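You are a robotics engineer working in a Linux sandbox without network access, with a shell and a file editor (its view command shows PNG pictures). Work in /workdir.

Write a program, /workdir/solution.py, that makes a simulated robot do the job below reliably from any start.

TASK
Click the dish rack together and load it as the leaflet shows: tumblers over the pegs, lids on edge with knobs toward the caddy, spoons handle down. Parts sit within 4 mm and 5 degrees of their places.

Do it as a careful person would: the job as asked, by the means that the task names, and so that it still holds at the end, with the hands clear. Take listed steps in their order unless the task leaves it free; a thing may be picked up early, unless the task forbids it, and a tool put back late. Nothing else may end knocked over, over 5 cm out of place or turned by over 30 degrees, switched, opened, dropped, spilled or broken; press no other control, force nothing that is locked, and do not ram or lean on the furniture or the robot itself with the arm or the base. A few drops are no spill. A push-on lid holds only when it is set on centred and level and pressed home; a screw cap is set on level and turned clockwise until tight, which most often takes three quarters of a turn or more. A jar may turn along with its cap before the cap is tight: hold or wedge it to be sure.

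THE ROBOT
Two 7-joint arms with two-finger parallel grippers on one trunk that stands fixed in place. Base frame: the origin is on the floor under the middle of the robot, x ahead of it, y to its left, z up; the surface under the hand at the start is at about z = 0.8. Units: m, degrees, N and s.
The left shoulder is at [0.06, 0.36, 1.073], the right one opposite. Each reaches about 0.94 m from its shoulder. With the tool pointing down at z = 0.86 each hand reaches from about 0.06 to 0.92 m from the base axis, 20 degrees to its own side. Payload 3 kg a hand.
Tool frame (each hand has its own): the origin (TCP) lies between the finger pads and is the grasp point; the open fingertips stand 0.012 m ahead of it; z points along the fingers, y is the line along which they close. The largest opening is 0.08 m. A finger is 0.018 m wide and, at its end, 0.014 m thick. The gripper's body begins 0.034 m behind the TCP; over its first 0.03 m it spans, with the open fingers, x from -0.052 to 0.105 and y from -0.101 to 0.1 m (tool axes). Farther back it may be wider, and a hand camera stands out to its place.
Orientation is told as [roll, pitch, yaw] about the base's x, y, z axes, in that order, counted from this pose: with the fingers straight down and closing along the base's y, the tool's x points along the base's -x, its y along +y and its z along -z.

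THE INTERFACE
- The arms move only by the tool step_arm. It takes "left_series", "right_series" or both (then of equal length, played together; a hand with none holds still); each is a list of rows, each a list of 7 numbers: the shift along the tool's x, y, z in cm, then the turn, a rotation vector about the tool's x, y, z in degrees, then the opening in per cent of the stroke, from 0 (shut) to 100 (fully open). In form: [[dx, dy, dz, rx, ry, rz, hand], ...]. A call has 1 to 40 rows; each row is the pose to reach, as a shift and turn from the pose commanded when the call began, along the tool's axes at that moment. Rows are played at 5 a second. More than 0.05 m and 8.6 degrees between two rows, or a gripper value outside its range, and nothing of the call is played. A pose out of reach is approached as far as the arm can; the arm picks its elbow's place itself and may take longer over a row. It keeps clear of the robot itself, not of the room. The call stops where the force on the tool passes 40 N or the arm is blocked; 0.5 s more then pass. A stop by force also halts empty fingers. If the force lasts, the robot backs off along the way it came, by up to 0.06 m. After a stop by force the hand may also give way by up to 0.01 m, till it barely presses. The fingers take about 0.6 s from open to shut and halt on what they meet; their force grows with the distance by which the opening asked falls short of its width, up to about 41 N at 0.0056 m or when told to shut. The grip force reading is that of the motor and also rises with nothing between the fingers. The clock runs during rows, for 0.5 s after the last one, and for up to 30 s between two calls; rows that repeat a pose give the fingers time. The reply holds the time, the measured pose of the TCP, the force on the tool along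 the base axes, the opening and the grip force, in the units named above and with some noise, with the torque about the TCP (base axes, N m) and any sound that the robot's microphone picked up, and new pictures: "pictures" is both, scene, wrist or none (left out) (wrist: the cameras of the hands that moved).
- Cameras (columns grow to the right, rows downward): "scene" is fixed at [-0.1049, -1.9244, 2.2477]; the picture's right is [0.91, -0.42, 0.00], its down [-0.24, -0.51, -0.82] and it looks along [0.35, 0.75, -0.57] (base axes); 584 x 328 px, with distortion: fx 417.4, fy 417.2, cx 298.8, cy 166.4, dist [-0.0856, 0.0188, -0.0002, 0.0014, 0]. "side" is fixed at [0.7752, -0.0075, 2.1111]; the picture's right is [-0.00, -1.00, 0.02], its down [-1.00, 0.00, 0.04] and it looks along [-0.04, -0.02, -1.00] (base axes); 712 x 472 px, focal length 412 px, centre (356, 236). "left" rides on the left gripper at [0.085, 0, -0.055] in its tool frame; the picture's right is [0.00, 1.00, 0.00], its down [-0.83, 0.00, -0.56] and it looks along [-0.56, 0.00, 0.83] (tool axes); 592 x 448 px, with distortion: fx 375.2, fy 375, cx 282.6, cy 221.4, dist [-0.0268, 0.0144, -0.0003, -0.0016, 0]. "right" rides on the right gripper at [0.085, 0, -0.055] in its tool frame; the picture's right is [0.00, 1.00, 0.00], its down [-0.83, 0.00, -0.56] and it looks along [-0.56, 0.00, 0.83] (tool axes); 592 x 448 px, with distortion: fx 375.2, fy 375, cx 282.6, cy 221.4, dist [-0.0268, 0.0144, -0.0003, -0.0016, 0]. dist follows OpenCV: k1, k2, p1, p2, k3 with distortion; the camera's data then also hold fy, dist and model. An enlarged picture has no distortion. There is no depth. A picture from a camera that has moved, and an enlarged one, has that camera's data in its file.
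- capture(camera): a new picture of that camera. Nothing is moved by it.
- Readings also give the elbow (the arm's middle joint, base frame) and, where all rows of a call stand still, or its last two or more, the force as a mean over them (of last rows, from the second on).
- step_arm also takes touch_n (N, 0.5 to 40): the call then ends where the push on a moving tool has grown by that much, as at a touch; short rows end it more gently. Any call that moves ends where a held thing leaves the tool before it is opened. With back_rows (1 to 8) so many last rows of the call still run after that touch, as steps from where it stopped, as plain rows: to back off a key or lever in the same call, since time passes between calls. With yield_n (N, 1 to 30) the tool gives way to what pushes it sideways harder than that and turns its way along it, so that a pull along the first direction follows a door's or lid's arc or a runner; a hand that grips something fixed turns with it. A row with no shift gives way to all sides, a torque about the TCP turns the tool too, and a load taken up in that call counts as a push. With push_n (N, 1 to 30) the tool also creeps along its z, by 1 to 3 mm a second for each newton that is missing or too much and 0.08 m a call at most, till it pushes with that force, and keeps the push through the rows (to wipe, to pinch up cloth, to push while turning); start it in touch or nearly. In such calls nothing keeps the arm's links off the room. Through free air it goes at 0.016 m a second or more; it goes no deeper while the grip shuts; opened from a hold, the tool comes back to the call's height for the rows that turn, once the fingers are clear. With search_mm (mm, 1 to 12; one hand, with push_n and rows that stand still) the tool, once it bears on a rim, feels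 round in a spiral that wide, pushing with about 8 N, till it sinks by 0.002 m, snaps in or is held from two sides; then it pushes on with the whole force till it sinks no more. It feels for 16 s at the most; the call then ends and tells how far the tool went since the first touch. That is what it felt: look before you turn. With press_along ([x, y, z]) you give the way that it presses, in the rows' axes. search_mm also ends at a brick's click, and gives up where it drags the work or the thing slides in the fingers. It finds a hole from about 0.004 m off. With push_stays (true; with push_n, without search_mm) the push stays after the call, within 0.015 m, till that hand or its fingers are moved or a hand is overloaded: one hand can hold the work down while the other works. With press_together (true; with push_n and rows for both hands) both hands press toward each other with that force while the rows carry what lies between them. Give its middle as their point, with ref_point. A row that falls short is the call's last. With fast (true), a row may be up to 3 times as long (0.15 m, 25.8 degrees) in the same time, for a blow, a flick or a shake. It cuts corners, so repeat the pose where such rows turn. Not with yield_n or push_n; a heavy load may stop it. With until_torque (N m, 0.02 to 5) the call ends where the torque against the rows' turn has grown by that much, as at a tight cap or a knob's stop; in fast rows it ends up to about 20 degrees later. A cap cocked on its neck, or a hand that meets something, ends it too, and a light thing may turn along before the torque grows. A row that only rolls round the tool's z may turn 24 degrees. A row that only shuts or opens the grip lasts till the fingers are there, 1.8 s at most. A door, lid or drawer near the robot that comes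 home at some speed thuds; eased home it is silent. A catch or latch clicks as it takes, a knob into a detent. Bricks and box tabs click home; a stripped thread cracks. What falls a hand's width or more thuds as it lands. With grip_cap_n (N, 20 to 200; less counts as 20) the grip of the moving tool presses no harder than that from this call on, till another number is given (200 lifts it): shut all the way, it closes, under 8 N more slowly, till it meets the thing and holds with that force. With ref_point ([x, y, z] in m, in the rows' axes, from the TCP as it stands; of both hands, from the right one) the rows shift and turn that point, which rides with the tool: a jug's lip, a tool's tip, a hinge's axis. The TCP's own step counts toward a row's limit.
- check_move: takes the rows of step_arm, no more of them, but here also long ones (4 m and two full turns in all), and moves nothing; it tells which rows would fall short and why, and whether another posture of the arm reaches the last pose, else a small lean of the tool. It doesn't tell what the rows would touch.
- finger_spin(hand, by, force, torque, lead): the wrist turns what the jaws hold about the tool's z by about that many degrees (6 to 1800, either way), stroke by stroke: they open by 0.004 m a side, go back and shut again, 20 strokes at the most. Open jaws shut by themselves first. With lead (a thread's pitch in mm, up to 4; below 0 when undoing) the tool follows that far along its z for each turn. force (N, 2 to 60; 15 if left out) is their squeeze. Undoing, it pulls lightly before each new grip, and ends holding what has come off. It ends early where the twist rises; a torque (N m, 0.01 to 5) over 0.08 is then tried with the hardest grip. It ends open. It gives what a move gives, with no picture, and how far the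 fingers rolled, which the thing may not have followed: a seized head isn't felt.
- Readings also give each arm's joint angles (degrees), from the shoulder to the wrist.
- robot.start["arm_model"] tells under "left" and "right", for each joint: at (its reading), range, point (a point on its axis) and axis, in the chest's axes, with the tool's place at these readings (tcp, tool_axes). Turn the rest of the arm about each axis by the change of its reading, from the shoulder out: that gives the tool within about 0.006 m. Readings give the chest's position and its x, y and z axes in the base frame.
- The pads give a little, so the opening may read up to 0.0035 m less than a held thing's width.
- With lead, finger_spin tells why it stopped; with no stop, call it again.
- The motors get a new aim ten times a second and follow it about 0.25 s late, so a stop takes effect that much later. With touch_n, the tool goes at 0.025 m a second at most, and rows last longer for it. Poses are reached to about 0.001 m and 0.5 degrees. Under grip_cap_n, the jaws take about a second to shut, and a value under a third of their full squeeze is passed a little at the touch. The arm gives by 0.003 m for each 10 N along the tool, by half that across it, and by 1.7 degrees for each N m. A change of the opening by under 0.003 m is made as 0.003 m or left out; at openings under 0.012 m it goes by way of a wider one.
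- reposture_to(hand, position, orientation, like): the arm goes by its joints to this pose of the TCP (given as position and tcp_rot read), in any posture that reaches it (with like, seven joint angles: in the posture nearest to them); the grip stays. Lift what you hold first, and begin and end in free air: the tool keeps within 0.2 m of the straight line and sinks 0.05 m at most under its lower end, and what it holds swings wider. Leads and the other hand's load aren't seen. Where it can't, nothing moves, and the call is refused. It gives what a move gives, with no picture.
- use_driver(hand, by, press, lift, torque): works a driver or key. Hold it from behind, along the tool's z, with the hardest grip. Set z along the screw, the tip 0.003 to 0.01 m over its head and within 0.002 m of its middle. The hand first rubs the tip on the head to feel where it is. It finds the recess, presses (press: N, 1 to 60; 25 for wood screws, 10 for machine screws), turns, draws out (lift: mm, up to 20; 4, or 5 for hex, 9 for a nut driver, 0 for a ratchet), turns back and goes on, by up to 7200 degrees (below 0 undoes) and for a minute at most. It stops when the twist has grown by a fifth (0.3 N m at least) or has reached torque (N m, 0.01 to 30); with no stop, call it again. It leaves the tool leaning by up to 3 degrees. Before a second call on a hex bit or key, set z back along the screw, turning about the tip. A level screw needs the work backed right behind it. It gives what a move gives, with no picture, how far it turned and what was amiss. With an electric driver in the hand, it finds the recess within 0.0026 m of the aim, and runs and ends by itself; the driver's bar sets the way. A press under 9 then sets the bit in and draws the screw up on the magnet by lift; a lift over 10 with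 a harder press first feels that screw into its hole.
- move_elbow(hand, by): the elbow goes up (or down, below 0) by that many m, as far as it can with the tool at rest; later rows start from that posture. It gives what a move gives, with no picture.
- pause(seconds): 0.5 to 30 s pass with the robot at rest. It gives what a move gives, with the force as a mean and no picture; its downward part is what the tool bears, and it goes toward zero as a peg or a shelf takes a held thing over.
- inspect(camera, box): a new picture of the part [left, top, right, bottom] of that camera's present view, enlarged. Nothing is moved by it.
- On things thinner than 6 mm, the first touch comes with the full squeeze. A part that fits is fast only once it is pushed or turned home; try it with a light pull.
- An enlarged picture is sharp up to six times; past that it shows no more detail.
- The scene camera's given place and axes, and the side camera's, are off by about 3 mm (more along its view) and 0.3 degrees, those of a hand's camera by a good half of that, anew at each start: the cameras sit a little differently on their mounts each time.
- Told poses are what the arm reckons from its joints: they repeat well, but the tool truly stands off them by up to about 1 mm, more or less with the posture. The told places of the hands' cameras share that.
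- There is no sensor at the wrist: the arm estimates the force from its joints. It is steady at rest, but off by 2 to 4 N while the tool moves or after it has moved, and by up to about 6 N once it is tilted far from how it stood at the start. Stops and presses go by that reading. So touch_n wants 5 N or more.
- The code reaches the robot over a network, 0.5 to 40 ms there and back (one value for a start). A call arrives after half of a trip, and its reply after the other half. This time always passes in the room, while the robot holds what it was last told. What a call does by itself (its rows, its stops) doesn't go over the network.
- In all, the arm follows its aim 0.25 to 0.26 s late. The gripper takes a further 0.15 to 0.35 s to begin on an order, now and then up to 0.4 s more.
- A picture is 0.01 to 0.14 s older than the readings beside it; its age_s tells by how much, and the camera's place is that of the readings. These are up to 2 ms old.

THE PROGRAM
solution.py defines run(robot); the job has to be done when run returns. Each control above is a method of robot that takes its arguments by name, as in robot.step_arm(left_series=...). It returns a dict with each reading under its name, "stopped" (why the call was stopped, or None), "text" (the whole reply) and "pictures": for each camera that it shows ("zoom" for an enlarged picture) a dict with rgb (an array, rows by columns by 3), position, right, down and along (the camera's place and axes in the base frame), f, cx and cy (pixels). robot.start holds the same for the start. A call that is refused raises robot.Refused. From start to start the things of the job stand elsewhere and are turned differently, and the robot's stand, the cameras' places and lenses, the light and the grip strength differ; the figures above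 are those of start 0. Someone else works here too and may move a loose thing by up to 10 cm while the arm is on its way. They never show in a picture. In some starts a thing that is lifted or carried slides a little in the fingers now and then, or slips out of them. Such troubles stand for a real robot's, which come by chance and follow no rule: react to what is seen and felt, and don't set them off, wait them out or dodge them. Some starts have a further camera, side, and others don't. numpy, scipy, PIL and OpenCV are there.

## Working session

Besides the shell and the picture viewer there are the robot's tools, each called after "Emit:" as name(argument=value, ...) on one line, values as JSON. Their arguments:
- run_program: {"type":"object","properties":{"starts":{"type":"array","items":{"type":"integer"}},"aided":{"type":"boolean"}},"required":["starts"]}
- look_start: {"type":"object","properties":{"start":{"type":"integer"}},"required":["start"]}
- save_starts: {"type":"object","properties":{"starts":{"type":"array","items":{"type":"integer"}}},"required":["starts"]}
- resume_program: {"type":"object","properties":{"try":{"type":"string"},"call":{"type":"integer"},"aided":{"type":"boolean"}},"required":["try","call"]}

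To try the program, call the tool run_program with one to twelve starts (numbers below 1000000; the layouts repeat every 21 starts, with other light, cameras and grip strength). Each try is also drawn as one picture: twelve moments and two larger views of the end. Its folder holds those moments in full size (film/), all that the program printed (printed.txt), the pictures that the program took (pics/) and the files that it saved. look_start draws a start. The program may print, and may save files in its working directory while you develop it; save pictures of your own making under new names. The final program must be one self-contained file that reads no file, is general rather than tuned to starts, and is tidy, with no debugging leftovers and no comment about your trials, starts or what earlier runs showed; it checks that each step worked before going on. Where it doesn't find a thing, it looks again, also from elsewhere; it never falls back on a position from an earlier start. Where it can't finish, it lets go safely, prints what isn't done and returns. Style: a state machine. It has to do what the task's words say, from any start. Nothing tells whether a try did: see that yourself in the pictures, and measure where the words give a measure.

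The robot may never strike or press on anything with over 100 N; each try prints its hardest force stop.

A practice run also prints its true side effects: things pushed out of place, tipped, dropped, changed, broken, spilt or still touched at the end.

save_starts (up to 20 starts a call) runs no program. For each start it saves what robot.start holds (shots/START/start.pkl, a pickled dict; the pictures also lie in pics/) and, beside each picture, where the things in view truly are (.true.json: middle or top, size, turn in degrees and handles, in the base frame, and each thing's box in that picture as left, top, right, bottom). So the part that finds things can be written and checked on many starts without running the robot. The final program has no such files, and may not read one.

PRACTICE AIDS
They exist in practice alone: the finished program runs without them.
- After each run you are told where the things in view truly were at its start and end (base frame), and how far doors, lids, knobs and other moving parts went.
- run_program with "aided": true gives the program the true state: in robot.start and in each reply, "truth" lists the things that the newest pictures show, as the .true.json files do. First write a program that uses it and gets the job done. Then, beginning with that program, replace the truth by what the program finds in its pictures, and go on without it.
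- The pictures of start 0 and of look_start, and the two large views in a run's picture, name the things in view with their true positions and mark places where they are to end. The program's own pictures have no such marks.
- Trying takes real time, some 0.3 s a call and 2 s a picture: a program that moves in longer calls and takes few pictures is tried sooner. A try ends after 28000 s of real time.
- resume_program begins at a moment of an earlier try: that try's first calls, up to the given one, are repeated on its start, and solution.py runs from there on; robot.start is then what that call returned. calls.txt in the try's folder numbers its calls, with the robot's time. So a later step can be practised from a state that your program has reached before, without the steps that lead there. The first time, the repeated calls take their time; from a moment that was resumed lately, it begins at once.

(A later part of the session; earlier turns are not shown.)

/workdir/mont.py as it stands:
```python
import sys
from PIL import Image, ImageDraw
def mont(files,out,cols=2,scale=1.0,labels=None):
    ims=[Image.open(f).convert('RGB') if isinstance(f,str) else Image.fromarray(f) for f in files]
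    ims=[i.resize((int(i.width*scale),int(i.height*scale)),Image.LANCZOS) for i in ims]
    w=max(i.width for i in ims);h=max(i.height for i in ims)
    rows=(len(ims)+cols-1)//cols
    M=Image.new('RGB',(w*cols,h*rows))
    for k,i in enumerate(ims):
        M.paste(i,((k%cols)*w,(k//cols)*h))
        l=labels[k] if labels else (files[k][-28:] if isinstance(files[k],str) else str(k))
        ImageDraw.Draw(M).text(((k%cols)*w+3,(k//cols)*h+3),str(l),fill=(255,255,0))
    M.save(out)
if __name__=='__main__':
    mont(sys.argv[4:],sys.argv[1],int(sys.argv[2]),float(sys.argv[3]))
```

```bash
cd /workdir && cat src/50_job.py
```

```text
# ---------------------------------------------------------------- choosing moves

@dataclass
class Move:
    """Which arm takes a thing with which grip, and where it leaves it."""
    cost: float
    arm: Arm
    thing: Thing
    grip: Grip
    start: np.ndarray
    take: Visit
    end: np.ndarray
    leave: Visit


def moves(arm, thing, grips, starts, ends):
    """The cheapest move of one arm to each end that it can reach."""
    found = []
    take_cost, takes = arm.visits(thing, grips, starts)
    usable = np.flatnonzero(np.isfinite(take_cost).any(1))
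    if not len(usable):
        return found
    leave_cost, leaves = arm.visits(thing, [grips[g] for g in usable], ends)
    for e in np.flatnonzero(np.isfinite(leave_cost).any(0)):
        found.append(min((Move(take_cost[g, s] + leave_cost[k, e] + grips[g].cost
                               + np.abs(takes[g, s].q_loaded - leaves[k, e].q_loaded).max() / 200,
                               arm, thing, grips[g], starts[s], takes[g, s], ends[e], leaves[k, e])
                          for k, g in enumerate(usable) if np.isfinite(leave_cost[k, e])
                          for s in np.flatnonzero(np.isfinite(take_cost[g]))), key=lambda move: move.cost))
    return found


def cheapest(cell, thing, start, goals, handicap=lambda T: 0.0):
    """The best move of either arm from a pose to one of the goals, or None."""
    kind = thing.kind
    found = [move for arm in cell.arms for move in moves(arm, thing, kind.grips, kind.alike([start]), kind.alike(goals))]
    for move in found:
        move.cost += handicap(move.end)
    return min(found, key=lambda move: move.cost, default=None)


def parking(cell, thing):
    """Free places on the table, the roomiest and nearest to both arms first."""
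    places = np.array([pose(x, y, TABLE, rz=yaw) @ rest.T for x in np.arange(0.48, 1.0, 0.04)
                       for y in np.arange(-0.28, 0.45, 0.04) for rest in thing.kind.rests
                       for yaw in range(0, rest.yaws[-1] + 1, 30)])
    room = np.concatenate([cell.room(thing, some) for some in np.array_split(places, 20)])
    order = np.argsort(norm(places[:, :2, 3] - (0.62, 0.1), axis=1) - 10 * room)
    return places[order[room[order] > 0.012]]


def by_way_of_table(cell, thing, goals, handicap):
    """The first of two moves that bring a thing to a goal by setting it down in between, or None."""
    kind, found = thing.kind, []
    places = parking(cell, thing)
    for k in range(0, len(places), 24):
        some = kind.alike(places[k:k + 24])
        firsts = [move for arm in cell.arms for move in moves(arm, thing, kind.grips, kind.alike([thing.T]), some)]
        for first in sorted(firsts, key=lambda move: move.cost)[:8]:
            second = cheapest(cell, thing, first.end, goals, handicap)
            if second:
                found.append((first.cost + second.cost, first))
        if len(found) >= 5:
            break
    return min(found, key=lambda pair: pair[0], default=(0, None))[1]


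def rack_places(cell, base):
    """Where the base can stand so that the arms reach every seat, and a handicap for such a pose."""
    def handicap(T):
        return (((T[0, 3] - 0.76) / 0.02) ** 2 + ((T[1, 3] + 0.1) / 0.06) ** 2 + (wrap(heading(T), 180) / 8) ** 2
                + 4 * math.exp(-cell.room(base, T[None])[0] / 0.012))

    places = np.array([pose(x, y, TABLE, rz=yaw) for x in np.arange(0.73, 0.805, 0.01)
                       for y in np.arange(-0.22, 0.01, 0.01) for yaw in range(-12, 13, 4)])
    return sorted(places[cell.room(base, places) > 0.004], key=handicap)[:12], handicap


# ---------------------------------------------------------------- the job

SURVEY = {
    "left": [((0.50, 0.38), 0.46, 0, 72, 0), ((0.86, 0.33), 0.50, 10, 60, 180), ((0.83, 0.08), 0.50, -25, 58, 0),
             ((0.52, 0.02), 0.44, -80, 68, 0), ((0.56, 0.20), 0.46, 0, 86, 0), ((0.68, 0.36), 0.44, 35, 66, 60)],
    "right": [((0.52, -0.62), 0.46, 0, 72, 0), ((0.80, -0.55), 0.48, -10, 60, 180), ((0.83, -0.18), 0.50, 25, 58, 0),
              ((0.52, -0.15), 0.44, 80, 68, 0), ((0.56, -0.40), 0.46, 0, 86, 0), ((0.62, -0.60), 0.44, -60, 66, 0)],
}
SEARCH_ORDER = (BASE, BASKET, SMALL_LID, LARGE_LID, SPOON, CADDY, PANEL, TUMBLER)
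HELD_SLACK = (0.003, 0.0012, 0.003, 1, 5, 1)
RACK_SLACK = (0.003, 0.003, 0.0012, 0.2, 0.2, 0.8)
SEATED_SLACK = (0.003, 0.003, 0.002, 3, 3, 2)
MOST_ATTEMPTS, MOST_SURVEYS = 6, 12


class Job:
    """The state machine: each state is a method that returns the next one, or None at the end."""

    def __init__(self, robot):
        self.cell = Cell(robot)
        self.seats = leaflet()
        self.seat = self.move = self.goal = None
        self.surveys = self.troubles = 0

    def run(self):
        state = self.survey
        while state:
            try:
                state = state()
            except (Trouble, self.cell.robot.Refused) as trouble:
                print(f"{state.__name__}: {trouble}")
                self.troubles += 1
                state = None if state == self.finish else self.recover if self.troubles < 25 else self.finish
        undone = [seat.name for seat in self.seats if not seat.thing]
        print("Not done: " + ", ".join(undone) if undone else "The rack is clicked together and loaded.")

    @property
    def rack(self):
        return [seat.thing for seat in self.seats if seat.thing]

    def shift_rack(self, move):
        for thing in self.rack:
            thing.T = move @ thing.T

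    # -- states

    def survey(self):
        """Look over the table with both hands and find every part that isn't in its seat."""
        cell, before = self.cell, self.cell.things
        cell.things = [Thing(UNSEEN, pose(z=TABLE)), *self.rack]
        swing, views = (0, 25, -25)[self.surveys % 3], []
        for arm in cell.arms:
            arm.other.travel(arm.other.home)
            arm.set_jaws(0.08)
            for spot, distance, azimuth, elevation, roll in SURVEY[arm.side]:
                q = arm.viewpoint((*spot, TABLE), [(distance + more, azimuth + swing, elevation, roll + turn,
                                                    abs(turn) / 30 + 10 * more)
                                                   for turn in (0, -30, 30, -60, 60) for more in (0, 0.06, 0.12)])
                if q is not None:
                    arm.travel(q)
                    views.append(arm.look())
        if not self.surveys:
            balance(views, cell.arms)
            calibrate(views, cell.arms)
        self.surveys += 1
        scan = Scan(views, self.rack)
        scan.find_mat()
        wanted = [seat.kind for seat in self.seats if not seat.thing]
        found = {kind: scan.find(kind, wanted.count(kind)) for kind in SEARCH_ORDER if kind in wanted}
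        cell.things = scan.known + [thing for thing in before if thing.kind is HOLDER]
        panels = found.get(PANEL, [])
        if len(panels) == 2 and norm(panels[0].middle - panels[1].middle) < 0.08:
            holder = Thing(HOLDER, pose(*(panels[0].middle + panels[1].middle)[:2] / 2, TABLE, rz=heading(panels[0].T)))
            cell.things = scan.known + [holder]
        complete = sum(map(len, found.values())) == len(wanted) and any(thing.kind is MAT for thing in cell.things)
        return self.choose if complete or self.surveys % 3 == 0 else self.survey

    def choose(self):
        """Take the next empty seat and plan a move that brings a thing to it, or nearer to it."""
        cell = self.cell
        self.seat = seat = next((seat for seat in self.seats if not seat.thing), None)
        if seat is None:
            return self.finish
        seat.attempts += 1
        if seat.attempts > MOST_ATTEMPTS or self.surveys > MOST_SURVEYS:
            return self.finish
        loose = [thing for thing in cell.things if thing.kind is seat.kind and thing not in self.rack]
        if not loose:
            return self.survey
        if seat.carrier:
            base = self.rack[0].T
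            self.shift_rack(pose(*base[:2, 3], TABLE, rz=heading(base)) @ inv(base))
            goals, handicap = [seat.T], lambda T: 0.0
        else:
            goals, handicap = rack_places(cell, loose[0])
            if not goals:
                raise Trouble("there is no room for the rack")
        loose.sort(key=lambda thing: norm(thing.middle - goals[0][:3, 3]))
        direct = (cheapest(cell, thing, thing.T, goals, handicap) for thing in loose)
        self.move = next((move for move in direct if move), None)
        self.parks = self.move is None
        if self.parks:
            self.move = by_way_of_table(cell, loose[0], goals, handicap)
        if self.move is None:
            raise Trouble(f"no arm can bring a {seat.kind.name} to its seat")
        return self.approach

    def approach(self):
        """Close in on the thing, checking on the way that it is still there."""
        move, arm, thing = self.move, self.move.arm, self.move.thing
        thing.T = move.start
        arm.other.travel(arm.other.home)
        if arm.opening < 0.08:
            arm.set_jaws(0.08)
        arm.travel(move.take.q_empty)
        way = move.take.empty[:3, 3] - move.take.contact[:3, 3]
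        for share in (0.35, 0.0):
            match, = fit([arm.look()], [Guess([thing], (0.004, 0.004, 0.0005, 0.3, 0.3, 3))], self.cell.things)
            if match.support < 0.7 * thing.kind.proof:
                raise Trouble(f"the {thing.kind.name} is no longer where it was")
            thing.T = match.move @ thing.T
            arm.opening = move.grip.opening
            target = shifted(thing.T @ move.grip.T, share * way)
            if arm.line(target, **({"pace": 0.03} if share else {"touch_n": 10}))["stopped"]:
                if apart(arm.T, target)[0] > 0.004:
                    raise Trouble(f"the hand met something on its way to the {thing.kind.name}")
        return self.grasp

    def grasp(self):
        """Shut the jaws and lift the thing."""
        move, arm, thing = self.move, self.move.arm, self.move.thing
        arm.set_jaws(0.0)
        if abs(arm.width - move.grip.width) > 0.0035:
            raise Trouble(f"the jaws missed the {thing.kind.name}")
        arm.load, arm.held = thing, inv(arm.T) @ thing.T
        for height, pace in ((0.01, 0.01), (thing.kind.lift - 0.01, 0.03)):
            if arm.nudge((0, 0, height), pace=pace)["stopped"]:
                raise Trouble(f"the {thing.kind.name} didn't come up")
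        return self.carry

    def carry(self):
        self.move.arm.travel(self.move.leave.q_loaded)
        return self.align if self.seat.carrier and not self.parks else self.set_down

    def set_down(self):
        """Stand the thing on the table."""
        move, arm = self.move, self.move.arm
        self.measure([arm.look()])
        self.goal = move.end
        arm.line(raised(move.end, 0.012) @ inv(arm.held), pace=0.02)
        arm.line(raised(move.end, -0.004) @ inv(arm.held), touch_n=7)
        return self.release

    def align(self):
        """Bring the thing just over its seat, measuring both with the cameras of the two hands."""
        move, arm, seat = self.move, self.move.arm, self.seat
        twin = inv(seat.T) @ move.end if self.goal is None else self.twin
        self.twin = twin
        self.post_watcher()
        for _ in range(2):
            self.measure([arm.look(), arm.other.look()], self.landmarks())
            self.goal = seat.T @ twin
            arm.line(raised(self.goal, seat.kind.depth + 0.008) @ inv(arm.held), pace=0.02)
        return self.insert

    def insert(self):
        """Lower the thing into its seat; a panel is pressed till it clicks."""
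        arm, seat = self.move.arm, self.seat
        extra = {PANEL: -0.002, BASKET: -0.003, CADDY: -0.003, TUMBLER: -0.003, SPOON: 0.003}.get(seat.kind, 0.0)
        reply = arm.line(raised(self.goal, extra) @ inv(arm.held), touch_n=8)
        short = arm.load.T[2, 3] - self.goal[2, 3]
        if short > 0.008:
            seat.attempts += 1
            arm.nudge((0, 0, seat.kind.lift - short), pace=0.02)
            if seat.attempts > MOST_ATTEMPTS:
                raise Trouble(f"the {seat.kind.name} doesn't go into its seat")
            return self.align
        if seat.kind is PANEL:
            for _ in range(16):
                if "snap" in reply["text"]:
                    break
                reply = arm.nudge((0, 0, -0.002), hold=1)
            arm.nudge((0, 0, 0.0003 * max(arm.read("force")[2], 0)))
        return self.release

    def release(self):
        move, arm = self.move, self.move.arm
        arm.load = None
        arm.set_jaws(move.grip.opening)
        arm.nudge(move.leave.empty[:3, 3] - move.leave.contact[:3, 3], pace=0.025)
        arm.set_jaws(0.08)
        move.thing.T = self.goal
        return self.check

    def check(self):
        """See where the thing has come to rest, and count the seat as filled if it is there."""
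        move, seat, thing = self.move, self.seat, self.move.thing
        self.goal = None
        if self.parks or not seat.carrier:
            match, = fit([move.arm.look()], [Guess([thing], LYING_SLACK)], self.cell.things)
            thing.T = match.move @ thing.T
            if not self.parks:
                seat.thing = thing
                if thing.T[0, 0] < 0:
                    thing.T = thing.T @ pose(rz=180)
            return self.choose
        views = [move.arm.look(), move.arm.other.look()]
        placed, rack = fit(views, [Guess([thing], SEATED_SLACK), Guess(self.landmarks(), RACK_SLACK)],
                           self.cell.things, views[0])
        thing.T = placed.move @ thing.T
        self.shift_rack(rack.move)
        goal = seat.T @ self.twin
        shift, turn = norm(thing.middle - Thing(thing.kind, goal).middle), apart(thing.T, goal)[1]
        print("   CHECK", seat.name, np.round((thing.middle - Thing(thing.kind, goal).middle) * 1000, 1), round(turn, 1))
        thing.T = thing.T @ inv(self.twin)
        seat.thing = thing
        return self.choose

    def recover(self):
        return self.finish

    def finish(self):
        """Take both hands away."""
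        for arm in sorted(self.cell.arms, key=lambda arm: arm is not self.move.arm):
            arm.travel(arm.home)

    # -- helpers of the states

    def landmarks(self):
        """The things by which the seat is told."""
        return [self.seat.carrier.thing] + [thing for thing in self.rack if self.seat.kind is BASKET and thing.kind is PANEL]

    def post_watcher(self):
        """Send the free hand to where it sees the load and its seat from another side than the carrying hand."""
        arm, load = self.move.arm, self.move.thing
        target = (load.middle + carry(self.move.end, load.kind.solid.middle)) / 2
        near = np.vstack([carry(thing.T, thing.kind.solid.skin) for thing in self.landmarks()])
        near = near[np.argsort(cdist(near, carry(load.T, load.kind.solid.skin)).min(1))[:40]]
        skin = carry(load.T, load.kind.solid.skin)
        points = np.vstack([near, skin[::max(len(skin) // 40, 1)]]) + (0, 0, 0.003)
        reach = 0.3 + norm(load.kind.solid.high - load.kind.solid.low) / 4
        stances = np.array([(reach + more, azimuth, elevation, 0, 6 * more) for more in (0, 0.1)
                            for azimuth in range(-120, 121, 20) for elevation in (20, 35, 50)], float)
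        rays = np.array([pose(ry=90 + elevation, rz=azimuth)[:3, 2] for _, azimuth, elevation, _, _ in stances])
        own = unit(target - (arm.T @ CAMERA)[:3, 3])
        stances[:, 4] += 2 * (rays @ own) ** 2 - 10 * arm.sight(target - stances[:, :1] * rays, points)
        q = arm.other.viewpoint(target, stances)
        if q is not None:
            arm.other.travel(q)

    def measure(self, views, landmarks=()):
        """Find how the load sits in the hand, however it has slid, and where the rack stands."""
        arm, load = self.move.arm, self.move.thing
        others, tries = [thing for thing in self.cell.things if thing is not load], []
        for slide in (0, -5, 5, -10, 10):
            T = arm.T @ pose(ry=slide) @ arm.held
            guesses = [Guess([Thing(load.kind, T)], HELD_SLACK, arm.T)] + ([Guess(landmarks, RACK_SLACK)] if landmarks else [])
            matches = fit(views, guesses, others, views[0])
            tries.append((matches[0].support - abs(slide) / 400, matches[0].move @ T, matches))
        _, load.T, matches = max(tries, key=lambda entry: entry[0])
        arm.held = inv(arm.T) @ load.T
        if landmarks:
            self.shift_rack(matches[1].move)
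        return matches


def run(robot):
    Job(robot).run()
```

```bash
cd /workdir && cat src/20_vision.py
```

```text
# ---------------------------------------------------------------- pictures

GLOBE = unit([p for p in itertools.product(range(-2, 3), repeat=3) if any(p)])
LYING_SLACK = (0.01, 0.01, 0.0005, 0.3, 0.3, 4)
VIEW_SLACK = (0.0004, 0.0004, 0.0004, 0.06, 0.06, 0.06)
OTHER_ARM_SLACK = (0.0015, 0.0015, 0.001, 0.2, 0.2, 0.2)


class View:
    """A picture of a hand camera, with the balls of the robot that may stand in it."""

    def __init__(self, picture, arm, balls):
        self.rgb = np.ascontiguousarray(picture["rgb"])
        self.height, self.width = self.rgb.shape[:2]
        self.focal = np.array([picture["f"], picture.get("fy", picture["f"])], float)
        self.centre = np.array([picture["cx"], picture["cy"]], float) - 0.5
        self.dist = np.array(picture.get("dist", np.zeros(5)), float)
        self.told = np.eye(4)
        axes = np.column_stack([picture[k] for k in ("right", "down", "along")])
        self.told[:3, :3] = Rotation.from_matrix(axes).as_matrix()
        self.told[:3, 3] = picture["position"]
        self.arm = arm
        self.robot_depth = np.full((self.height, self.width), np.inf, np.float32)
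        centres, radii = self.local(balls[0]), balls[1] + 0.003
        for k in np.argsort(-centres[:, 2]):
            if centres[k, 2] > 0:
                self.fill(self.robot_depth, centres[k] + radii[k] * GLOBE, centres[k, 2])

    @property
    def T(self):
        return self.told @ self.arm.mount

    def local(self, points):
        return carry(inv(self.T), points)

    def pixels(self, local):
        depth = np.maximum(local[..., 2], 0.005)
        x, y = local[..., 0] / depth, local[..., 1] / depth
        k1, k2, p1, p2, k3 = self.dist
        r = np.minimum(x * x + y * y, 1.5)
        near = r < 1.5
        bent = np.stack([x * k + near * (2 * p1 * x * y + p2 * (r + 2 * x * x)),
                         y * k + near * (p1 * (r + 2 * y * y) + 2 * p2 * x * y)], -1)
        return bent * self.focal + self.centre

    def project(self, points):
        return self.pixels(self.local(points))

    def fill(self, image, local, value):
        corners = cv2.convexHull(np.round(np.clip(self.pixels(local), -2e4, 2e4) * 8).astype(np.int32))
        cv2.fillConvexPoly(image, corners, float(value), shift=3)

    def lookup(self, image, uv):
        u, v = np.moveaxis(np.round(np.clip(uv, 0, (self.width - 1, self.height - 1))).astype(int), -1, 0)
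        return image[v, u]

    def sees(self, points, things=()):
        """Which points are in the picture and hidden neither by the robot nor by these things."""
        local = self.local(points)
        uv = self.pixels(local)
        seen = (local[..., 2] > 0.02) & (uv > 3).all(-1) & (uv < (self.width - 4, self.height - 4)).all(-1)
        seen &= self.lookup(self.robot_depth, uv) > local[..., 2]
        for thing in things:
            seen[seen] = ~thing.hides(self.T[:3, 3], points[seen])
        return seen

    def layer(self, mix):
        """The picture, smoothed a little, as a mix of its colours or, with no mix, in colour."""
        rgb = cv2.GaussianBlur(self.rgb.astype(np.float32) / 255, (0, 0), 0.7)
        return rgb if mix is None else rgb @ np.array(mix, np.float32)

    def tones(self):
        """Lightness, blueness and redness of each pixel against the bare table, as log ratios."""
        log = np.log(cv2.GaussianBlur(self.rgb.astype(np.float32), (0, 0), 1.0) + 6)
        return log @ np.array([(1 / 3, -1, 1), (1 / 3, 0, -1), (1 / 3, 1, 0)], np.float32) - self.arm.table_tone


def sample(image, uv):
    uv = uv.astype(np.float32)
    return cv2.remap(image, uv[..., 0], uv[..., 1], cv2.INTER_LINEAR, borderMode=cv2.BORDER_REPLICATE)


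def outline(view, pieces, T, others, spacing=3.0):
    """Visible points on the outer contour of the pieces: their place on the thing and their normal in the picture."""
    points, normals = [np.zeros((0, 3))], [np.zeros((0, 2))]
    covered = np.zeros((view.height, view.width), np.uint8)
    eye = inv(view.T) @ T
    for piece in pieces:
        local = carry(eye, piece)
        uv = view.pixels(local)
        if local[:, 2].min() < 0.01 or (uv.max(0) < 0).any() or (uv.min(0) > (view.width, view.height)).any():
            continue
        view.fill(covered, local, 1)
        a = cv2.convexHull(uv.astype(np.float32), returnPoints=False).ravel()
        b = np.roll(a, -1)
        edges = uv[b] - uv[a]
        lengths = norm(edges, axis=1) + 1e-9
        ends = np.cumsum(lengths)
        marks = np.arange(spacing / 2, min(ends[-1], 2e4), spacing)
        k = np.searchsorted(ends, marks)
        share = (1 - (ends[k] - marks) / lengths[k])[:, None]
        za, zb = local[a[k], 2:], local[b[k], 2:]
        share = share * za / (share * za + (1 - share) * zb)
        points.append(piece[a[k]] * (1 - share) + piece[b[k]] * share)
        normal = np.c_[edges[k, 1], -edges[k, 0]] / lengths[k, None]
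        normals.append(normal * np.sign(((uv[a[k]] - uv.mean(0)) * normal).sum(1))[:, None])
    points, normals = np.vstack(points), np.vstack(normals)
    beside = view.pixels(carry(eye, points)) + 2.0 * normals
    outer = np.flatnonzero(view.lookup(covered, beside) == 0)
    outer = outer[np.unique(np.floor(beside[outer] / (0.8 * spacing)) @ (1, 1e5), return_index=True)[1]]
    outer = outer[view.sees(carry(T, points[outer]), others)]
    return points[outer], normals[outer]


def edge_offsets(image, uv, normals, reach):
    """How far along each normal the picture's edge lies, and how strong it is."""
    steps = np.arange(-reach - 1.5, reach + 1.6, 0.5)
    tangents = normals[:, ::-1] * (1, -1)
    line = uv[:, None] + steps[None, :, None] * normals[:, None]
    profile = sum(sample(image, line + side * tangents[:, None]) for side in (-1.3, 0, 1.3)) / 3
    fall = profile[:, :-4] - profile[:, 4:]
    fall = norm(fall, axis=-1) / 1.4 if fall.ndim == 3 else fall
    steps = steps[2:-2]
    peak = (fall[:, 1:-1] >= fall[:, :-2]) & (fall[:, 1:-1] > fall[:, 2:])
    k = 1 + np.argmax(peak * fall[:, 1:-1] * np.exp(-0.5 * (steps[1:-1] / reach) ** 2), axis=1)
    rows = np.arange(len(k))
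    before, here, after = fall[rows, k - 1], fall[rows, k], fall[rows, k + 1]
    offset = steps[k] + np.clip(0.25 * (after - before) / np.maximum(2 * here - before - after, 1e-6), -0.5, 0.5)
    return offset, np.maximum(here, 0) * peak[rows, k - 1]


@dataclass
class Guess:
    """Things that, as one body, may be off by slack (m and degrees) along and about the axes of a frame."""
    things: list
    slack: tuple
    frame: np.ndarray = None

    def __post_init__(self):
        if self.frame is None:
            self.frame = pose(*self.things[0].middle)

    def move(self, step):
        return self.frame @ twist(step) @ inv(self.frame)


@dataclass
class Match:
    """The move that fits, the share of the contour that the pictures bear out, and the contour points in view."""
    move: np.ndarray
    support: float
    points: int


def fit(views, guesses, others=(), exact=None, reach=0.006):
    """Find how the guessed things must move for their marks to lie on the edges in the pictures.

    Every view but the exact one may be a little off as a whole, the more so if it is the other arm's.
    """
    movers = guesses + [Guess([], (0,) * 6 if view is exact else VIEW_SLACK if exact is None or view.arm is exact.arm
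                              else OTHER_ARM_SLACK, guesses[0].frame) for view in views]
    others = [other for other in others if all(other not in guess.things for guess in guesses)]
    sigma = np.concatenate([np.r_[mover.slack[:3], np.radians(mover.slack[3:])] for mover in movers]) + 1e-7
    offset = np.zeros((len(movers), 6))
    layer = functools.cache(View.layer)
    for reach in reach / 2 ** np.arange(round(math.log2(reach / 0.0004))):
        moves = [np.array([mover.move(now + step) for step in 1e-5 * np.eye(7, 6, -1)])
                 for mover, now in zip(movers, offset)]
        parts = [(g, thing.T, Thing(thing.kind, moves[g][0] @ thing.T))
                 for g, guess in enumerate(guesses) for thing in guess.things]
        rows, facts, swelling = [], [], []
        for (g, guessed, thing), (v, view) in itertools.product(parts, enumerate(views, len(guesses))):
            screens = others + [other for _, _, other in parts if other is not thing]
            T = moves[v][0] @ thing.T
            for pieces, stuff in thing.kind.marks:
                points, normals = outline(view, pieces, T, screens)
                if len(points) < 6:
                    continue
                local = view.local(carry(T, points))
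                uv, zoom = view.pixels(local), view.focal[0] / np.median(local[:, 2])
                span = float(np.clip(reach * zoom, 2.5, 20))
                miss, strength = edge_offsets(layer(view, stuff.edge), uv, normals, span)
                row = np.zeros((len(miss), len(movers), 6))
                for k, nudged in ((g, moves[v][0] @ moves[g][1:] @ guessed), (v, moves[v][1:] @ thing.T)):
                    row[:, k] = ((view.project(carry(nudged, points)) - uv) * normals).sum(2).T * 1e5
                rows.append(row.reshape(len(miss), -1))
                facts.append(np.broadcast_arrays(miss, np.clip(strength / 0.04 - 0.3, 0, 1), span / 3.5, g))
                swelling.append(0.2 + 0.0002 * zoom)
        if not rows:
            return [Match(np.eye(4), 0.0, 0) for _ in guesses]
        miss, weight, scale, owner = np.hstack(facts)
        J = np.c_[np.vstack(rows), np.repeat(np.eye(len(rows)), [len(row) for row in rows], 0)]
        stiffness = np.r_[sigma, swelling] ** -2
        pull = stiffness * np.r_[offset.ravel(), np.zeros(len(rows))]
        step = np.zeros(J.shape[1])
        for _ in range(8):
            w = 0.1 * weight / (scale ** 2 + (miss - J @ step) ** 2)
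            step = np.linalg.solve(J.T * w @ J + np.diag(stiffness), J.T * w @ miss - pull)
        offset = offset + step[:offset.size].reshape(-1, 6)
    borne = weight * (np.abs(miss - J @ step) < 1.4 * scale)
    return [Match(guess.move(offset[g]), borne[owner == g].sum() / max((owner == g).sum(), 1), int((owner == g).sum()))
            for g, guess in enumerate(guesses)]


# ---------------------------------------------------------------- the table seen from above

class Plan:
    """A grid over the table, in which pictures are redrawn as if seen from straight above."""

    def __init__(self, grain, low=(0.36, -0.92), high=(1.2, 0.66)):
        self.grain, self.low = grain, np.array(low)
        self.xy = np.stack(np.meshgrid(*(np.arange(a, b, grain) for a, b in zip(low, high)), indexing="ij"), -1)

    def locate(self, view, height):
        """The pixels of the grid's points at a height, and which of them the view sees steeply enough."""
        points = np.dstack([self.xy, np.full(self.xy.shape[:2], TABLE + height)])
        seen = view.T[2, 3] - TABLE > 0.6 * norm(points - view.T[:3, 3], axis=-1)
        uv = np.zeros(self.xy.shape, np.float32)
        uv[seen] = view.project(points[seen])
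        seen[seen] = view.sees(points[seen])
        return uv, seen

    def redraw(self, view, image):
        uv, seen = self.locate(view, 0.0)
        return sample(image, uv), seen


def grain_matches(plan, first, second):
    """Places where a patch of the table's grain lies in two redrawn pictures."""
    (a, seen_a), (b, seen_b) = first, second
    both = cv2.erode((seen_a & seen_b).astype(np.uint8), np.ones((37, 37)), borderValue=0)
    pairs = []
    for i, j in np.argwhere(both[::28, ::28]) * 28:
        score = cv2.matchTemplate(b[i - 18:i + 19, j - 18:j + 19], a[i - 11:i + 12, j - 11:j + 12],
                                  cv2.TM_CCOEFF_NORMED)
        u, v = np.unravel_index(score.argmax(), score.shape)
        if score[u, v] > 0.75 and 0 < u < 14 and 0 < v < 14:
            peak = score[u - 1:u + 2, v - 1:v + 2]
            slope = np.array([peak[2, 1] - peak[0, 1], peak[1, 2] - peak[1, 0]]) / 2
            skew = (peak[0, 2] + peak[2, 0] - peak[0, 0] - peak[2, 2]) / 4
            bend = np.array([[2 * peak[1, 1] - peak[0, 1] - peak[2, 1], skew],
                             [skew, 2 * peak[1, 1] - peak[1, 0] - peak[1, 2]]])
            if np.linalg.eigvalsh(bend)[0] > 0.04:
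                pairs.append((plan.xy[i, j], plan.xy[i, j] + plan.grain * (np.linalg.solve(bend, slope) + (u - 7, v - 7))))
    return np.array(pairs).reshape(-1, 2, 2)


def calibrate(views, arms):
    """Correct the cameras' mounts so that all pictures agree on where the table's grain lies."""
    plan = Plan(0.0012)
    drawn = [plan.redraw(view, view.layer(BLACK.edge)) for view in views]
    unknowns = 6 * (len(arms) + len(views))
    rows, misses = [np.zeros((0, unknowns))], [np.zeros(0)]
    for a, b in itertools.combinations(range(len(views)), 2):
        pairs = grain_matches(plan, drawn[a], drawn[b])
        J = np.zeros((len(pairs), 2, unknowns))
        for k, spots, sign in ((a, pairs[:, 0], 1), (b, pairs[:, 1], -1)):
            rays = views[k].local(np.c_[spots, np.full(len(spots), TABLE)])
            for n, step in enumerate(1e-5 * np.eye(6)):
                T = views[k].T @ twist(step)
                along = rays @ T[:3, :3].T
                moved = T[:2, 3] + along[:, :2] * (TABLE - T[2, 3]) / along[:, 2:]
                for first in (arms.index(views[k].arm), len(arms) + k):
                    J[:, :, 6 * first + n] += sign * (moved - spots) * 1e5
        rows.append(J.reshape(-1, unknowns))
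        misses.append((pairs[:, 1] - pairs[:, 0]).ravel())
    J, miss = np.vstack(rows), np.concatenate(misses)
    sigma = np.r_[np.tile(np.repeat([0.0018, 0.003], 3), len(arms)), np.tile(np.repeat([0.0003, 0.0004], 3), len(views))]
    fix = np.zeros(unknowns)
    for scale in np.geomspace(0.003, 0.0003, 10):
        w = 0.3 * scale ** 2 / (scale ** 2 + (miss - J @ fix) ** 2) ** 2
        fix = np.linalg.solve(J.T * w @ J + np.diag(sigma ** -2), J.T * w @ miss)
    for k, arm in enumerate(arms):
        arm.mount = arm.mount @ twist(fix[6 * k:6 * k + 6])


def balance(views, arms):
    """Take each camera's colour of the bare table, which is the commonest warm tone on it."""
    plan = Plan(0.008, (0.44, -0.65), (0.95, 0.48))
    for arm in arms:
        drawn = [plan.redraw(view, view.tones()) for view in views if view.arm is arm]
        tones = np.vstack([tone[seen] for tone, seen in drawn])
        warm = np.abs(tones[:, 1] - np.percentile(tones[:, 1], 22)) < 0.12
        arm.table_tone = arm.table_tone + np.median(tones[warm], 0)


# ---------------------------------------------------------------- finding things

LEVEL = 0.008


@functools.cache
def probes(kind, rest):
    """For each coloured mark of a thing in one of its rests: points just inside it and points beside it."""
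    rng, found = np.random.default_rng(0), []
    for pieces, stuff in kind.marks:
        if stuff.ranges:
            solid = Solid([carry(kind.rests[rest].T, piece) for piece in pieces], 1.0)
            points = rng.uniform(solid.low - (0.012, 0.012, 0), solid.high + (0.012, 0.012, 0), (12000, 3))
            gap = solid.distance(points, 0.02)
            inside, outside = (gap < -0.001) & (gap > -0.008), (gap > 0.005) & (gap < 0.011)
            found.append((stuff, points[inside][:100], points[outside][:100]))
    return found


class Scan:
    """Pictures of a part of the table, searched for things by the stuff that they are made of."""

    def __init__(self, views, known=(), low=(0.38, -0.85), high=(1.12, 0.62)):
        self.views, self.known = views, []
        self.plan = Plan(0.005, np.subtract(low, 0.3), np.add(high, 0.3))
        self.tones = [view.tones() for view in views]
        self.levels = {}
        for thing in known:
            self.explain(thing)

    def explain(self, thing):
        """Blank the pixels that a known thing accounts for."""
        self.known.append(thing)
        for (view, tones), (pieces, stuff) in itertools.product(zip(self.views, self.tones), thing.kind.marks):
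            covered = np.zeros(tones.shape[:2], np.uint8)
            for piece in pieces:
                local = view.local(carry(thing.T, piece))
                if local[:, 2].min() > 0.01:
                    view.fill(covered, local, 1)
            covered = cv2.dilate(covered, np.ones((5, 5))) > 0
            if stuff.ranges:
                covered[covered] = stuff.likeness(tones[covered]) > 0.2
            tones[covered] = -99

    def share(self, stuff, level):
        """How much the points at one height look like the stuff: on average, and in the view that shows it least."""
        if level not in self.levels:
            drawn = [self.plan.locate(view, level * LEVEL) for view in self.views]
            self.levels[level] = [(np.flatnonzero(seen), uv[seen]) for uv, seen in drawn]
        shape = self.plan.xy.shape[:2]
        total, count, least = np.zeros((3, shape[0] * shape[1]), np.float32) + np.float32([[0], [0.4], [1]])
        for view, tones, (cells, uv) in zip(self.views, self.tones, self.levels[level]):
            like = stuff.likeness(view.lookup(tones, uv))
            total[cells] += like
            count[cells] += 1
            least[cells] = np.minimum(least[cells], like)
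        least[count < 1] = 0.3
        return (total / count).reshape(shape), least.reshape(shape)

    def candidates(self, kind, rest):
        """Scores and poses at which the colours fit a thing in one of its rests."""
        share = functools.cache(self.share)
        rows, columns = np.subtract(self.plan.xy.shape[:2], 120)
        best, turns = np.zeros((2, rows, columns), np.float32)
        for yaw in kind.rests[rest].yaws:
            score = np.ones((rows, columns), np.float32)
            for stuff, *sides in probes(kind, rest):
                inside, outside = sums = np.zeros((2, rows, columns), np.float32)
                for side, points in enumerate(sides):
                    cells = np.round(carry(pose(z=0.002, rz=yaw), points) / (self.plan.grain, self.plan.grain, LEVEL))
                    for i, j, level in np.clip(cells, -60, 60).astype(int) + (60, 60, 0):
                        sums[side] += share(stuff, level)[side][i:i + rows, j:j + columns]
                    sums[side] /= len(points)
                score *= inside * np.maximum(1 - outside, 0) ** 0.25
            turns[score > best] = yaw
            best = np.maximum(best, score)
        best **= 1 / len(probes(kind, rest))
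        return [(best[i, j], pose(*self.plan.xy[i + 60, j + 60], TABLE, rz=turns[i, j]) @ kind.rests[rest].T)
                for i, j in np.argwhere((best == cv2.dilate(best, np.ones((7, 7)))) & (best > 0.25))]

    def floor(self, T):
        """The height of the mat if the pose lies over it."""
        spots = [carry(inv(thing.T), T[:3, 3]) * (1, 1, 0) for thing in self.known if thing.kind is MAT]
        return 0.004 if any(MAT.solid.distance(spot[None], 0.01)[0] < 0.0001 for spot in spots) else 0.0

    def find(self, kind, count):
        """Up to count further things of a kind whose colours and contours the pictures bear out."""
        candidates = [pair for rest in range(len(kind.rests)) for pair in self.candidates(kind, rest)]
        fitted, found = [], []
        for score, T in sorted(candidates, key=lambda pair: -pair[0])[:count + 5]:
            thing = Thing(kind, raised(T, self.floor(T)))
            for _ in range(3):
                match, = fit(self.views, [Guess([thing], LYING_SLACK)], self.known, reach=0.016)
                before, thing.T = thing.T, match.move @ thing.T
                if apart(before, thing.T)[0] < 0.008:
                    break
            fitted.append((match.support, score, thing))
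        self.log = fitted
        for support, score, thing in sorted(fitted, key=lambda entry: -entry[0] - 1.5 * entry[1]):
            if len(found) < count and support > kind.proof and not any(thing.doubles(other) for other in self.known):
                found.append(thing)
                self.explain(thing)
        return found

    def find_mat(self):
        """The mat, as the rectangle round the largest blue patch."""
        _, patches, stats, _ = cv2.connectedComponentsWithStats((self.share(BLUE, 0)[0] > 0.45).astype(np.uint8))
        if stats[1:, cv2.CC_STAT_AREA].max(initial=0) * self.plan.grain ** 2 > 0.05:
            patch = self.plan.xy[patches == 1 + stats[1:, cv2.CC_STAT_AREA].argmax()]
            middle, _, turn = cv2.minAreaRect(patch.astype(np.float32))
            self.explain(Thing(MAT, pose(*middle, TABLE, rz=wrap(turn, 90))))
```

```bash
cd /workdir && cat dev/sim.py dev/spy.py dev/fake.py dev/t15.py dev/all9.sh mk.sh; ls runs/019_start3 runs/019_start3/pics | head -100
```

```text
# kinematic dry run of the whole job on a surveyed layout
exec(open('dev/fake.py').read())
kinds={k.name:k for k in list(globals().values()) if isinstance(k,Kind)}
class Kin:
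    class Refused(Exception): pass
    def __init__(s,start): s.start=start; s.l=dict(start); s.job=None; s.calls=0; s.travel=0
    def arm(s,h): return [a for a in s.job.cell.arms if a.side==h][0]
    def put(s,h,q):
        T=s.arm(h).chain.forward(q)[0][0]; s.l=dict(s.l); s.l.update({h+'_position':T[:3,3],h+'_tcp_rot':roll_pitch_yaw(T),h+'_joint angles':q,'stopped':None,'text':'snap'}); s.calls+=1; return s.l
    def reposture_to(s,hand,position,orientation,like): s.travel+=1; return s.put(hand,np.array(like))
    def step_arm(s,**kw):
        h='left' if 'left_series' in kw else 'right'; a=s.arm(h); T0=a.T; q=a.q[None]
        for r in kw[h+'_series']:
            q,c=a.chain.solve((T0@twist(np.r_[np.array(r[:3])/100,np.radians(r[3:6])]))[None],q,8)
            if not np.isfinite(c[0]): print('   IK short',h)
        s.put(h,q[0]); s.l[h+'_grip_width']=r[6]/1250 if r[6] else s.job.move.grip.width; return s.l
def fit(views,guesses,*a,**k): return [Match(np.eye(4),1.0,100) for g in guesses]
Arm.look=lambda s:None
class Dry(Job):
    def survey(s):
        if s.surveys: return s.finish
        s.surveys=1
        for a in s.cell.arms: s.cell.reading=s.cell.robot.put(a.side,a.home)
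        return s.choose
    def approach(s):
        m=s.move; s.log.append(f"{s.seat.name[:3]}{'P' if s.parks else ''}:{m.arm.side[0]}{m.thing.kind.grips.index(m.grip) if 0 else [g is m.grip for g in m.thing.kind.grips].index(True)}/{m.cost:.0f}"+(f'@{m.end[0,3]:.2f},{m.end[1,3]:.2f},{heading(m.end):.0f}' if s.parks or not s.seat.carrier else ''))
        return Job.approach(s)
    def finish(s):
        if s.seat:
            k=s.seat.kind; th=[t for t in s.cell.things if t.kind is k and t not in s.rack][0]
            for a in s.cell.arms:
                print('   why',s.seat.name,a.side,a.visits(th,k.grips,k.alike([th.T]))[0].min(1).round(0),a.visits(th,k.grips,k.alike([s.seat.T]))[0].min(1).round(0) if s.seat.carrier else '')
            pickle.dump([(t.kind.name,t.T) for t in s.cell.things],open('/tmp/stuck.pkl','wb'))
    def post_watcher(s):
        o=s.move.arm.other; q=o.q; Job.post_watcher(s)
        if np.allclose(q,o.q): s.log.append('NOWATCH')
import builtins
def print(*a,**k):
    if 'CHECK' not in str(a[0]): builtins.print(*a,**k)
for n in map(int,sys.argv[1:]):
    d=pickle.load(open(f'sv/{n}.pkl','rb')); r=Kin(d['start']); j=r.job=Dry(r); j.log=[]; t=time.time()
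    j.cell.things=th=[Thing(kinds[k],T) for k,T in pickle.load(open(f'sv/found{n}.pkl','rb'))]
    p=[x for x in th if x.kind is PANEL]; th.append(Thing(HOLDER,pose(*(p[0].middle+p[1].middle)[:2]/2,TABLE,rz=heading(p[0].T))))
    j.run(); print(n,'%.0fs'%(time.time()-t),r.calls,r.travel,*j.log,flush=True)


import time as _time, pickle as _pickle
class Spy:
    def __init__(s, robot, quiet=False):
        s._r = robot; s.start = robot.start; s.Refused = robot.Refused; s.n = 0; s.quiet = quiet; s.truth=[]
    def __getattr__(s, name):
        def f(**kw):
            try: l = getattr(s._r, name)(**kw)
            except s.Refused as e:
                print('   REFUSED', name, str(e)[:300]); raise
            s.n += 1
            if 'truth' in l and l.get('pictures'): s.truth = l['truth']
            h = kw.get('hand') or ('left' if 'left_series' in kw else 'right' if 'right_series' in kw else None)
            if name == 'pause': h = getattr(s, 'h', 'right')
            if h and name != 'check_move':
                s.h = h
                extra = [x[:160] for x in l['text'].split('\n') if not x.startswith(('left_', 'right_', 'chest', 'time_s', 'pictures', 'left joints', 'right joints', 'stops so far', 'truth'))]
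                if not s.quiet or extra:
                    print(f"#{s.n} t={l['time_s']} {h[0]} {name[:4]} p={l[h+'_position']} r={l[h+'_tcp_rot']} F={l[h+'_force']} w={l[h+'_grip_width']}" + (f" T={l[h+'_torque']}" if name == 'pause' else '') + (f" dq={np.abs(np.array(l[h+'_joint angles'])-kw['like']).max():.0f}" if 'like' in kw else ''), *extra)
            return l
        return f
def truth(cell, name, cam='side'):
    r = cell.robot.capture(camera=cam); out = [t for t in r.get('truth', []) if name in t['name']]
    for t in out: print('   TRUTH', t['name'], t['centre'], t['yaw'], t['tilt'], t['foot_top_z'])
    return out
def from_truth(t):
    n, c, yaw = t['name'], t['centre'], t['yaw']
    if n == 'rack base': return Thing(BASE, pose(c[0], c[1], c[2]-0.029, rz=yaw))
    if n == 'rack basket': return Thing(BASKET, pose(c[0], c[1], c[2]-0.037, rz=yaw-180))
    if n == 'spoon caddy': return Thing(CADDY, pose(c[0], c[1], c[2]-0.042, rz=yaw))
    if 'tumbler' in n: return Thing(TUMBLER, pose(c[0], c[1], c[2]-0.040))
    if 'lid' in n: return Thing(LARGE_LID if 'large' in n else SMALL_LID, pose(c[0], c[1], c[2]-0.019))
    if 'spoon' in n: return Thing(SPOON, pose(c[0], c[1], c[2], rz=yaw) @ pose(rx=90) @ pose(z=-0.079))
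def rpy6(T): return np.round(T[:3,3]*1000,1), np.round(Rotation.from_matrix(T[:3,:3]).as_euler('xyz',degrees=True),1)
def overlay(view, items, name=None, gain=0.7):
    im=(255*(view.rgb/255.)**gain).astype(np.uint8); im=cv2.resize(im,None,fx=2,fy=2,interpolation=cv2.INTER_CUBIC)
    for kind,T,others in items:
        for (pieces,paint),col in zip(kind.marks,[(0,255,0),(255,0,255),(255,255,0)]):
            P,n=outline(view,pieces,T,others)
            for u,v in view.project(carry(T,P))*2+0.5: cv2.circle(im,(int(round(u*4)),int(round(v*4))),3,col,-1,cv2.LINE_AA,2)
    im=np.ascontiguousarray(im[::-1,::-1])
    if name: cv2.imwrite(name,im[...,::-1],[cv2.IMWRITE_JPEG_QUALITY,88])
    return im
def pack(v):
    d=dict(v.__dict__); d['arm']=v.arm.side; d['tone']=v.arm.table_tone; d['mount']=v.arm.mount; d['robot_depth']=v.robot_depth.astype(np.float16); return d
def unpack(d,arms):
    v=View.__new__(View); v.__dict__.update(d); v.arm=[a for a in arms if a.side==d['arm']][0]; v.robot_depth=v.robot_depth.astype(np.float32); return v
SURVEY = {
    "left": [((0.50, 0.38), 0.46, 0, 72, 0), ((0.86, 0.33), 0.50, 10, 60, 180), ((0.83, 0.08), 0.50, -25, 58, 0),
             ((0.52, 0.02), 0.44, -80, 68, 0), ((0.56, 0.2), 0.46, 0, 86, 0), ((0.68, 0.36), 0.44, 35, 66, 60)],
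    "right": [((0.52, -0.62), 0.46, 0, 72, 0), ((0.80, -0.55), 0.48, -10, 60, 180), ((0.83, -0.18), 0.50, 25, 58, 0),
              ((0.52, -0.15), 0.44, 80, 68, 0), ((0.56, -0.4), 0.46, 0, 86, 0), ((0.62, -0.6), 0.44, -60, 66, 0)],
}
FOG = Kind("unseen things", Solid([block((380, 1200), (-900, 640), (0, 160)), block((950, 1200), (-900, -150), (0, 320))], 0.3), [], [])
def survey(cell):
    keep=cell.things; cell.things=[Thing(FOG,pose(z=TABLE))]; views=[]
    for arm in cell.arms:
        arm.other.travel(arm.other.home)
        for xy,d,az,el,roll in SURVEY[arm.side]:
            q=arm.viewpoint((*xy,TABLE),[(d,az,el,roll+r,abs(r)/30) for r in (0,-30,30,-60,60)])
            if q is None: print('no viewpoint',xy); continue
            arm.travel(q); views.append(arm.look())
    cell.things=keep
    return views
import pickle,glob,json,time,sys
for f in sorted(glob.glob('/workdir/src/*.py')): exec(compile(open(f).read(),f,'exec'))
exec(open('/workdir/dev/spy.py').read())
np.set_printoptions(precision=3,suppress=True,linewidth=170)
class Fake:
    class Refused(Exception): pass
    def __init__(s,n):
        s.start=pickle.load(open(f'/workdir/shots/{n}/start.pkl','rb')); s.l=dict(s.start)
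        s.start['truth']=json.load(open(glob.glob(f'/workdir/shots/{n}/pics/*side.true.json')[0]))['things']
from mont import mont
def load(path):
    d=pickle.load(open(path,'rb'))
    class R: start=d['start']
    cell=Cell(R); views=[unpack(v,cell.arms) for v in d['views']]
    return cell,views,d
exec(open('dev/fake.py').read())
bk=Thing(BASKET,pose())
for slot,z in ((-64,0.0813),(6,0.0813)):
  for gz in (0.031,0.034):
    for tilt in (20,25,30,35,38,40,45):
        g=tool((0,0,gz),0,tilt)
        c,r=hand_balls(g,0.046); pick=(c[:,2]-r); own=(SMALL_LID.solid.distance(c,0.06)-r)
        res=[]
        for tw in range(0,360,15):
            c,r=hand_balls(pose(0,slot/1000,z,rx=90)@pose(rz=tw)@g,0.046); d=BASKET.solid.distance(c,0.1)-r; res.append((d.min(),tw,HAND[d.argmin()]*1000))
        b=max(res,key=lambda x:x[0])
        if slot<0: print(gz,tilt,'pick %.1f'%(pick.min()*1000),HAND[pick.argmin()]*1000,'own %.1f'%(own.min()*1000),'place %.1f'%(b[0]*1000),b[1],b[2])
export OMP_NUM_THREADS=1 OPENBLAS_NUM_THREADS=1; python $1 0 1 2 3 4 5 6 7 8 9 10 > /tmp/a.txt 2>&1 & python $1 11 12 13 14 15 16 17 18 19 20 > /tmp/b.txt 2>&1; wait; cat /tmp/a.txt /tmp/b.txt
#!/bin/bash
cat src/*.py "$@" > solution.py
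runs/019_start3:
calls.txt
d.pkl
film
film.png
o01_lid.jpg
o01_lid.pkl
o02_lidset.jpg
o02_lidset.pkl
o03_lid.jpg
o03_lid.pkl
o04_lidset.jpg
o04_lidset.pkl
o05_lid.jpg
o05_lid.pkl
o06_lidset.jpg
o06_lidset.pkl
o07_lid.jpg
o07_lid.pkl
o08_lidset.jpg
o08_lidset.pkl
pics
printed.txt
solution.py

runs/019_start3/pics:
186_right.json
186_right.png
193_right.json
193_right.png
198_right.json
198_right.png
202_right.json
202_right.png
205_right.json
205_right.png
210_right.json
210_right.png
216_right.json
216_right.png
221_right.json
221_right.png
225_right.json
225_right.png
228_right.json
228_right.png
233_right.json
233_right.png
239_right.json
239_right.png
244_right.json
244_right.png
248_right.json
248_right.png
251_right.json
251_right.png
256_right.json
256_right.png
262_right.json
262_right.png
266_right.json
266_right.png
271_right.json
271_right.png
274_right.json
274_right.png
276_side.json
276_side.png
```

```bash
cd /workdir && tail -30 runs/019_start3/printed.txt | cut -c1-260; python mont.py o7 2 0.6 runs/019_start3/o07_lid.jpg runs/019_start3/o08_lidset.jpg; ls -t v | head -3; ls runs/019_start3/film
```

```text
   INHAND hover d=[-0.8 -0.1  0.6] [ 0.1  0.1 -0.1] sup=[0.68, 0.53, 0.62, 0.4, 0.32]
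   FIT  basket d=[ 0.9 -1.1  0.2] [ 0.  -0.  -0.3] sup=0.98 n=133
   INHAND in d=[-0.   0.1 -0.3] [ 0.   0.4 -0.1] sup=[0.79, 0.61, 0.7, 0.42, 0.43]
in [0.0003 0.1489 0.0989] [ 0.006 -1.    -0.002] [ 0.4  0.4 -1.3]
CHOOSE large lid 1.65 right 1
   FIT hover large lid d=[ 0.5  0.2 -0.2] [-0.  -0.   0.1] sup=0.97 n=265
   INHAND lifted d=[ 0.2  0.6 -0.3] [ 0.  -0.2  0. ] sup=[0.79, 0.86, 0.79, 0.79, 0.53]
   INHAND hover d=[-0.7  0.5 -0.3] [ 0.2  0.2 -0.1] sup=[0.75, 0.71, 0.71, 0.49, 0.41]
   FIT  basket d=[ 1.2 -1.7 -0.4] [-0.  -0.  -0.2] sup=0.98 n=116
   INHAND in d=[-0.3 -0.6  0.5] [-0.  -0.5  0.1] sup=[0.73, 0.73, 0.74, 0.71, 0.16]
in [-0.0006  0.0833  0.0982] [-0.    -0.997  0.082] [ 0.4  0.2 -0.6]
CHOOSE small lid 2.92 right 1
   FIT hover small lid d=[ 0.4 -1.7 -0.2] [-0.1 -0.   0. ] sup=0.94 n=237
   INHAND lifted d=[ 0.1  1.  -0.2] [-0.  -0.3 -0. ] sup=[0.75, 0.76, 0.68, 0.76, 0.34]
   INHAND hover d=[-1.  -0.7  0.4] [ 0. -0.  0.] sup=[0.72, 0.72, 0.72, 0.72, 0.34]
   FIT  basket d=[ 1.  -1.3 -0.2] [-0.1 -0.1 -0.3] sup=0.95 n=249
   INHAND in d=[ 0.1  0.1 -0.1] [-0.1  0.3  0.1] sup=[0.71, 0.71, 0.71, 0.71, 0.45]
in [0.0006 0.0101 0.0823] [-0.001 -1.     0.   ] [ 0.4  0.3 -0.2]
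CHOOSE small lid 2.88 right 1
   FIT hover small lid d=[-0.6 -0.5 -0.1] [-0.  -0.   0.1] sup=0.95 n=238
   INHAND lifted d=[0.2 0.4 0.1] [-0.  -0.3 -0. ] sup=[0.81, 0.81, 0.82, 0.82, 0.38]
   INHAND hover d=[-1.1 -0.2 -0. ] [ 0.1 -0.  -0. ] sup=[0.74, 0.36, 0.74, 0.34, 0.3]
   FIT  basket d=[ 1.1 -1.4 -0.3] [-0.1 -0.  -0.3] sup=0.97 n=254
   INHAND in d=[-0.1 -0.2  0.5] [-0.1  0.1  0. ] sup=[0.65, 0.64, 0.65, 0.64, 0.39]
in [-0.0003 -0.0569  0.0817] [-0.002 -0.995  0.1  ] [-0.3  0.8  0.6]
   TRUTH large washed lid [0.747, 0.008, 1.039] -176.0 95 [0.932, 1.146]
   TRUTH large washed lid [0.747, -0.062, 1.039] 178.0 93 [0.937, 1.142]
   TRUTH small washed lid [0.746, -0.131, 1.021] -13.0 98 [0.937, 1.105]
   TRUTH small washed lid [0.745, -0.201, 1.022] -176.0 94 [0.936, 1.108]
SAVED d after call 85
a.png
sides.png
sv.png
00_184s.png
01_194s.png
02_204s.png
03_204s.png
04_216s.png
05_228s.png
06_243s.png
07_259s.png
08_275s.png
09_275s.png
10_290s.png
11_299s.pngTraceback (most recent call last):
    format = EXTENSION[ext]
             ~~~~~~~~~^^^^^
KeyError: ''

The above exception was the direct cause of the following exception:

Traceback (most recent call last):
  File "/workdir/mont.py", line 15, in <module>
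    mont(sys.argv[4:],sys.argv[1],int(sys.argv[2]),float(sys.argv[3]))
    ~~~~^^^^^^^^^^^^^^^^^^^^^^^^^^^^^^^^^^^^^^^^^^^^^^^^^^^^^^^^^^^^^^
  File "/workdir/mont.py", line 13, in mont
    M.save(out)
    ~~~~~~^^^^^
ValueError: unknown file extension: 
```

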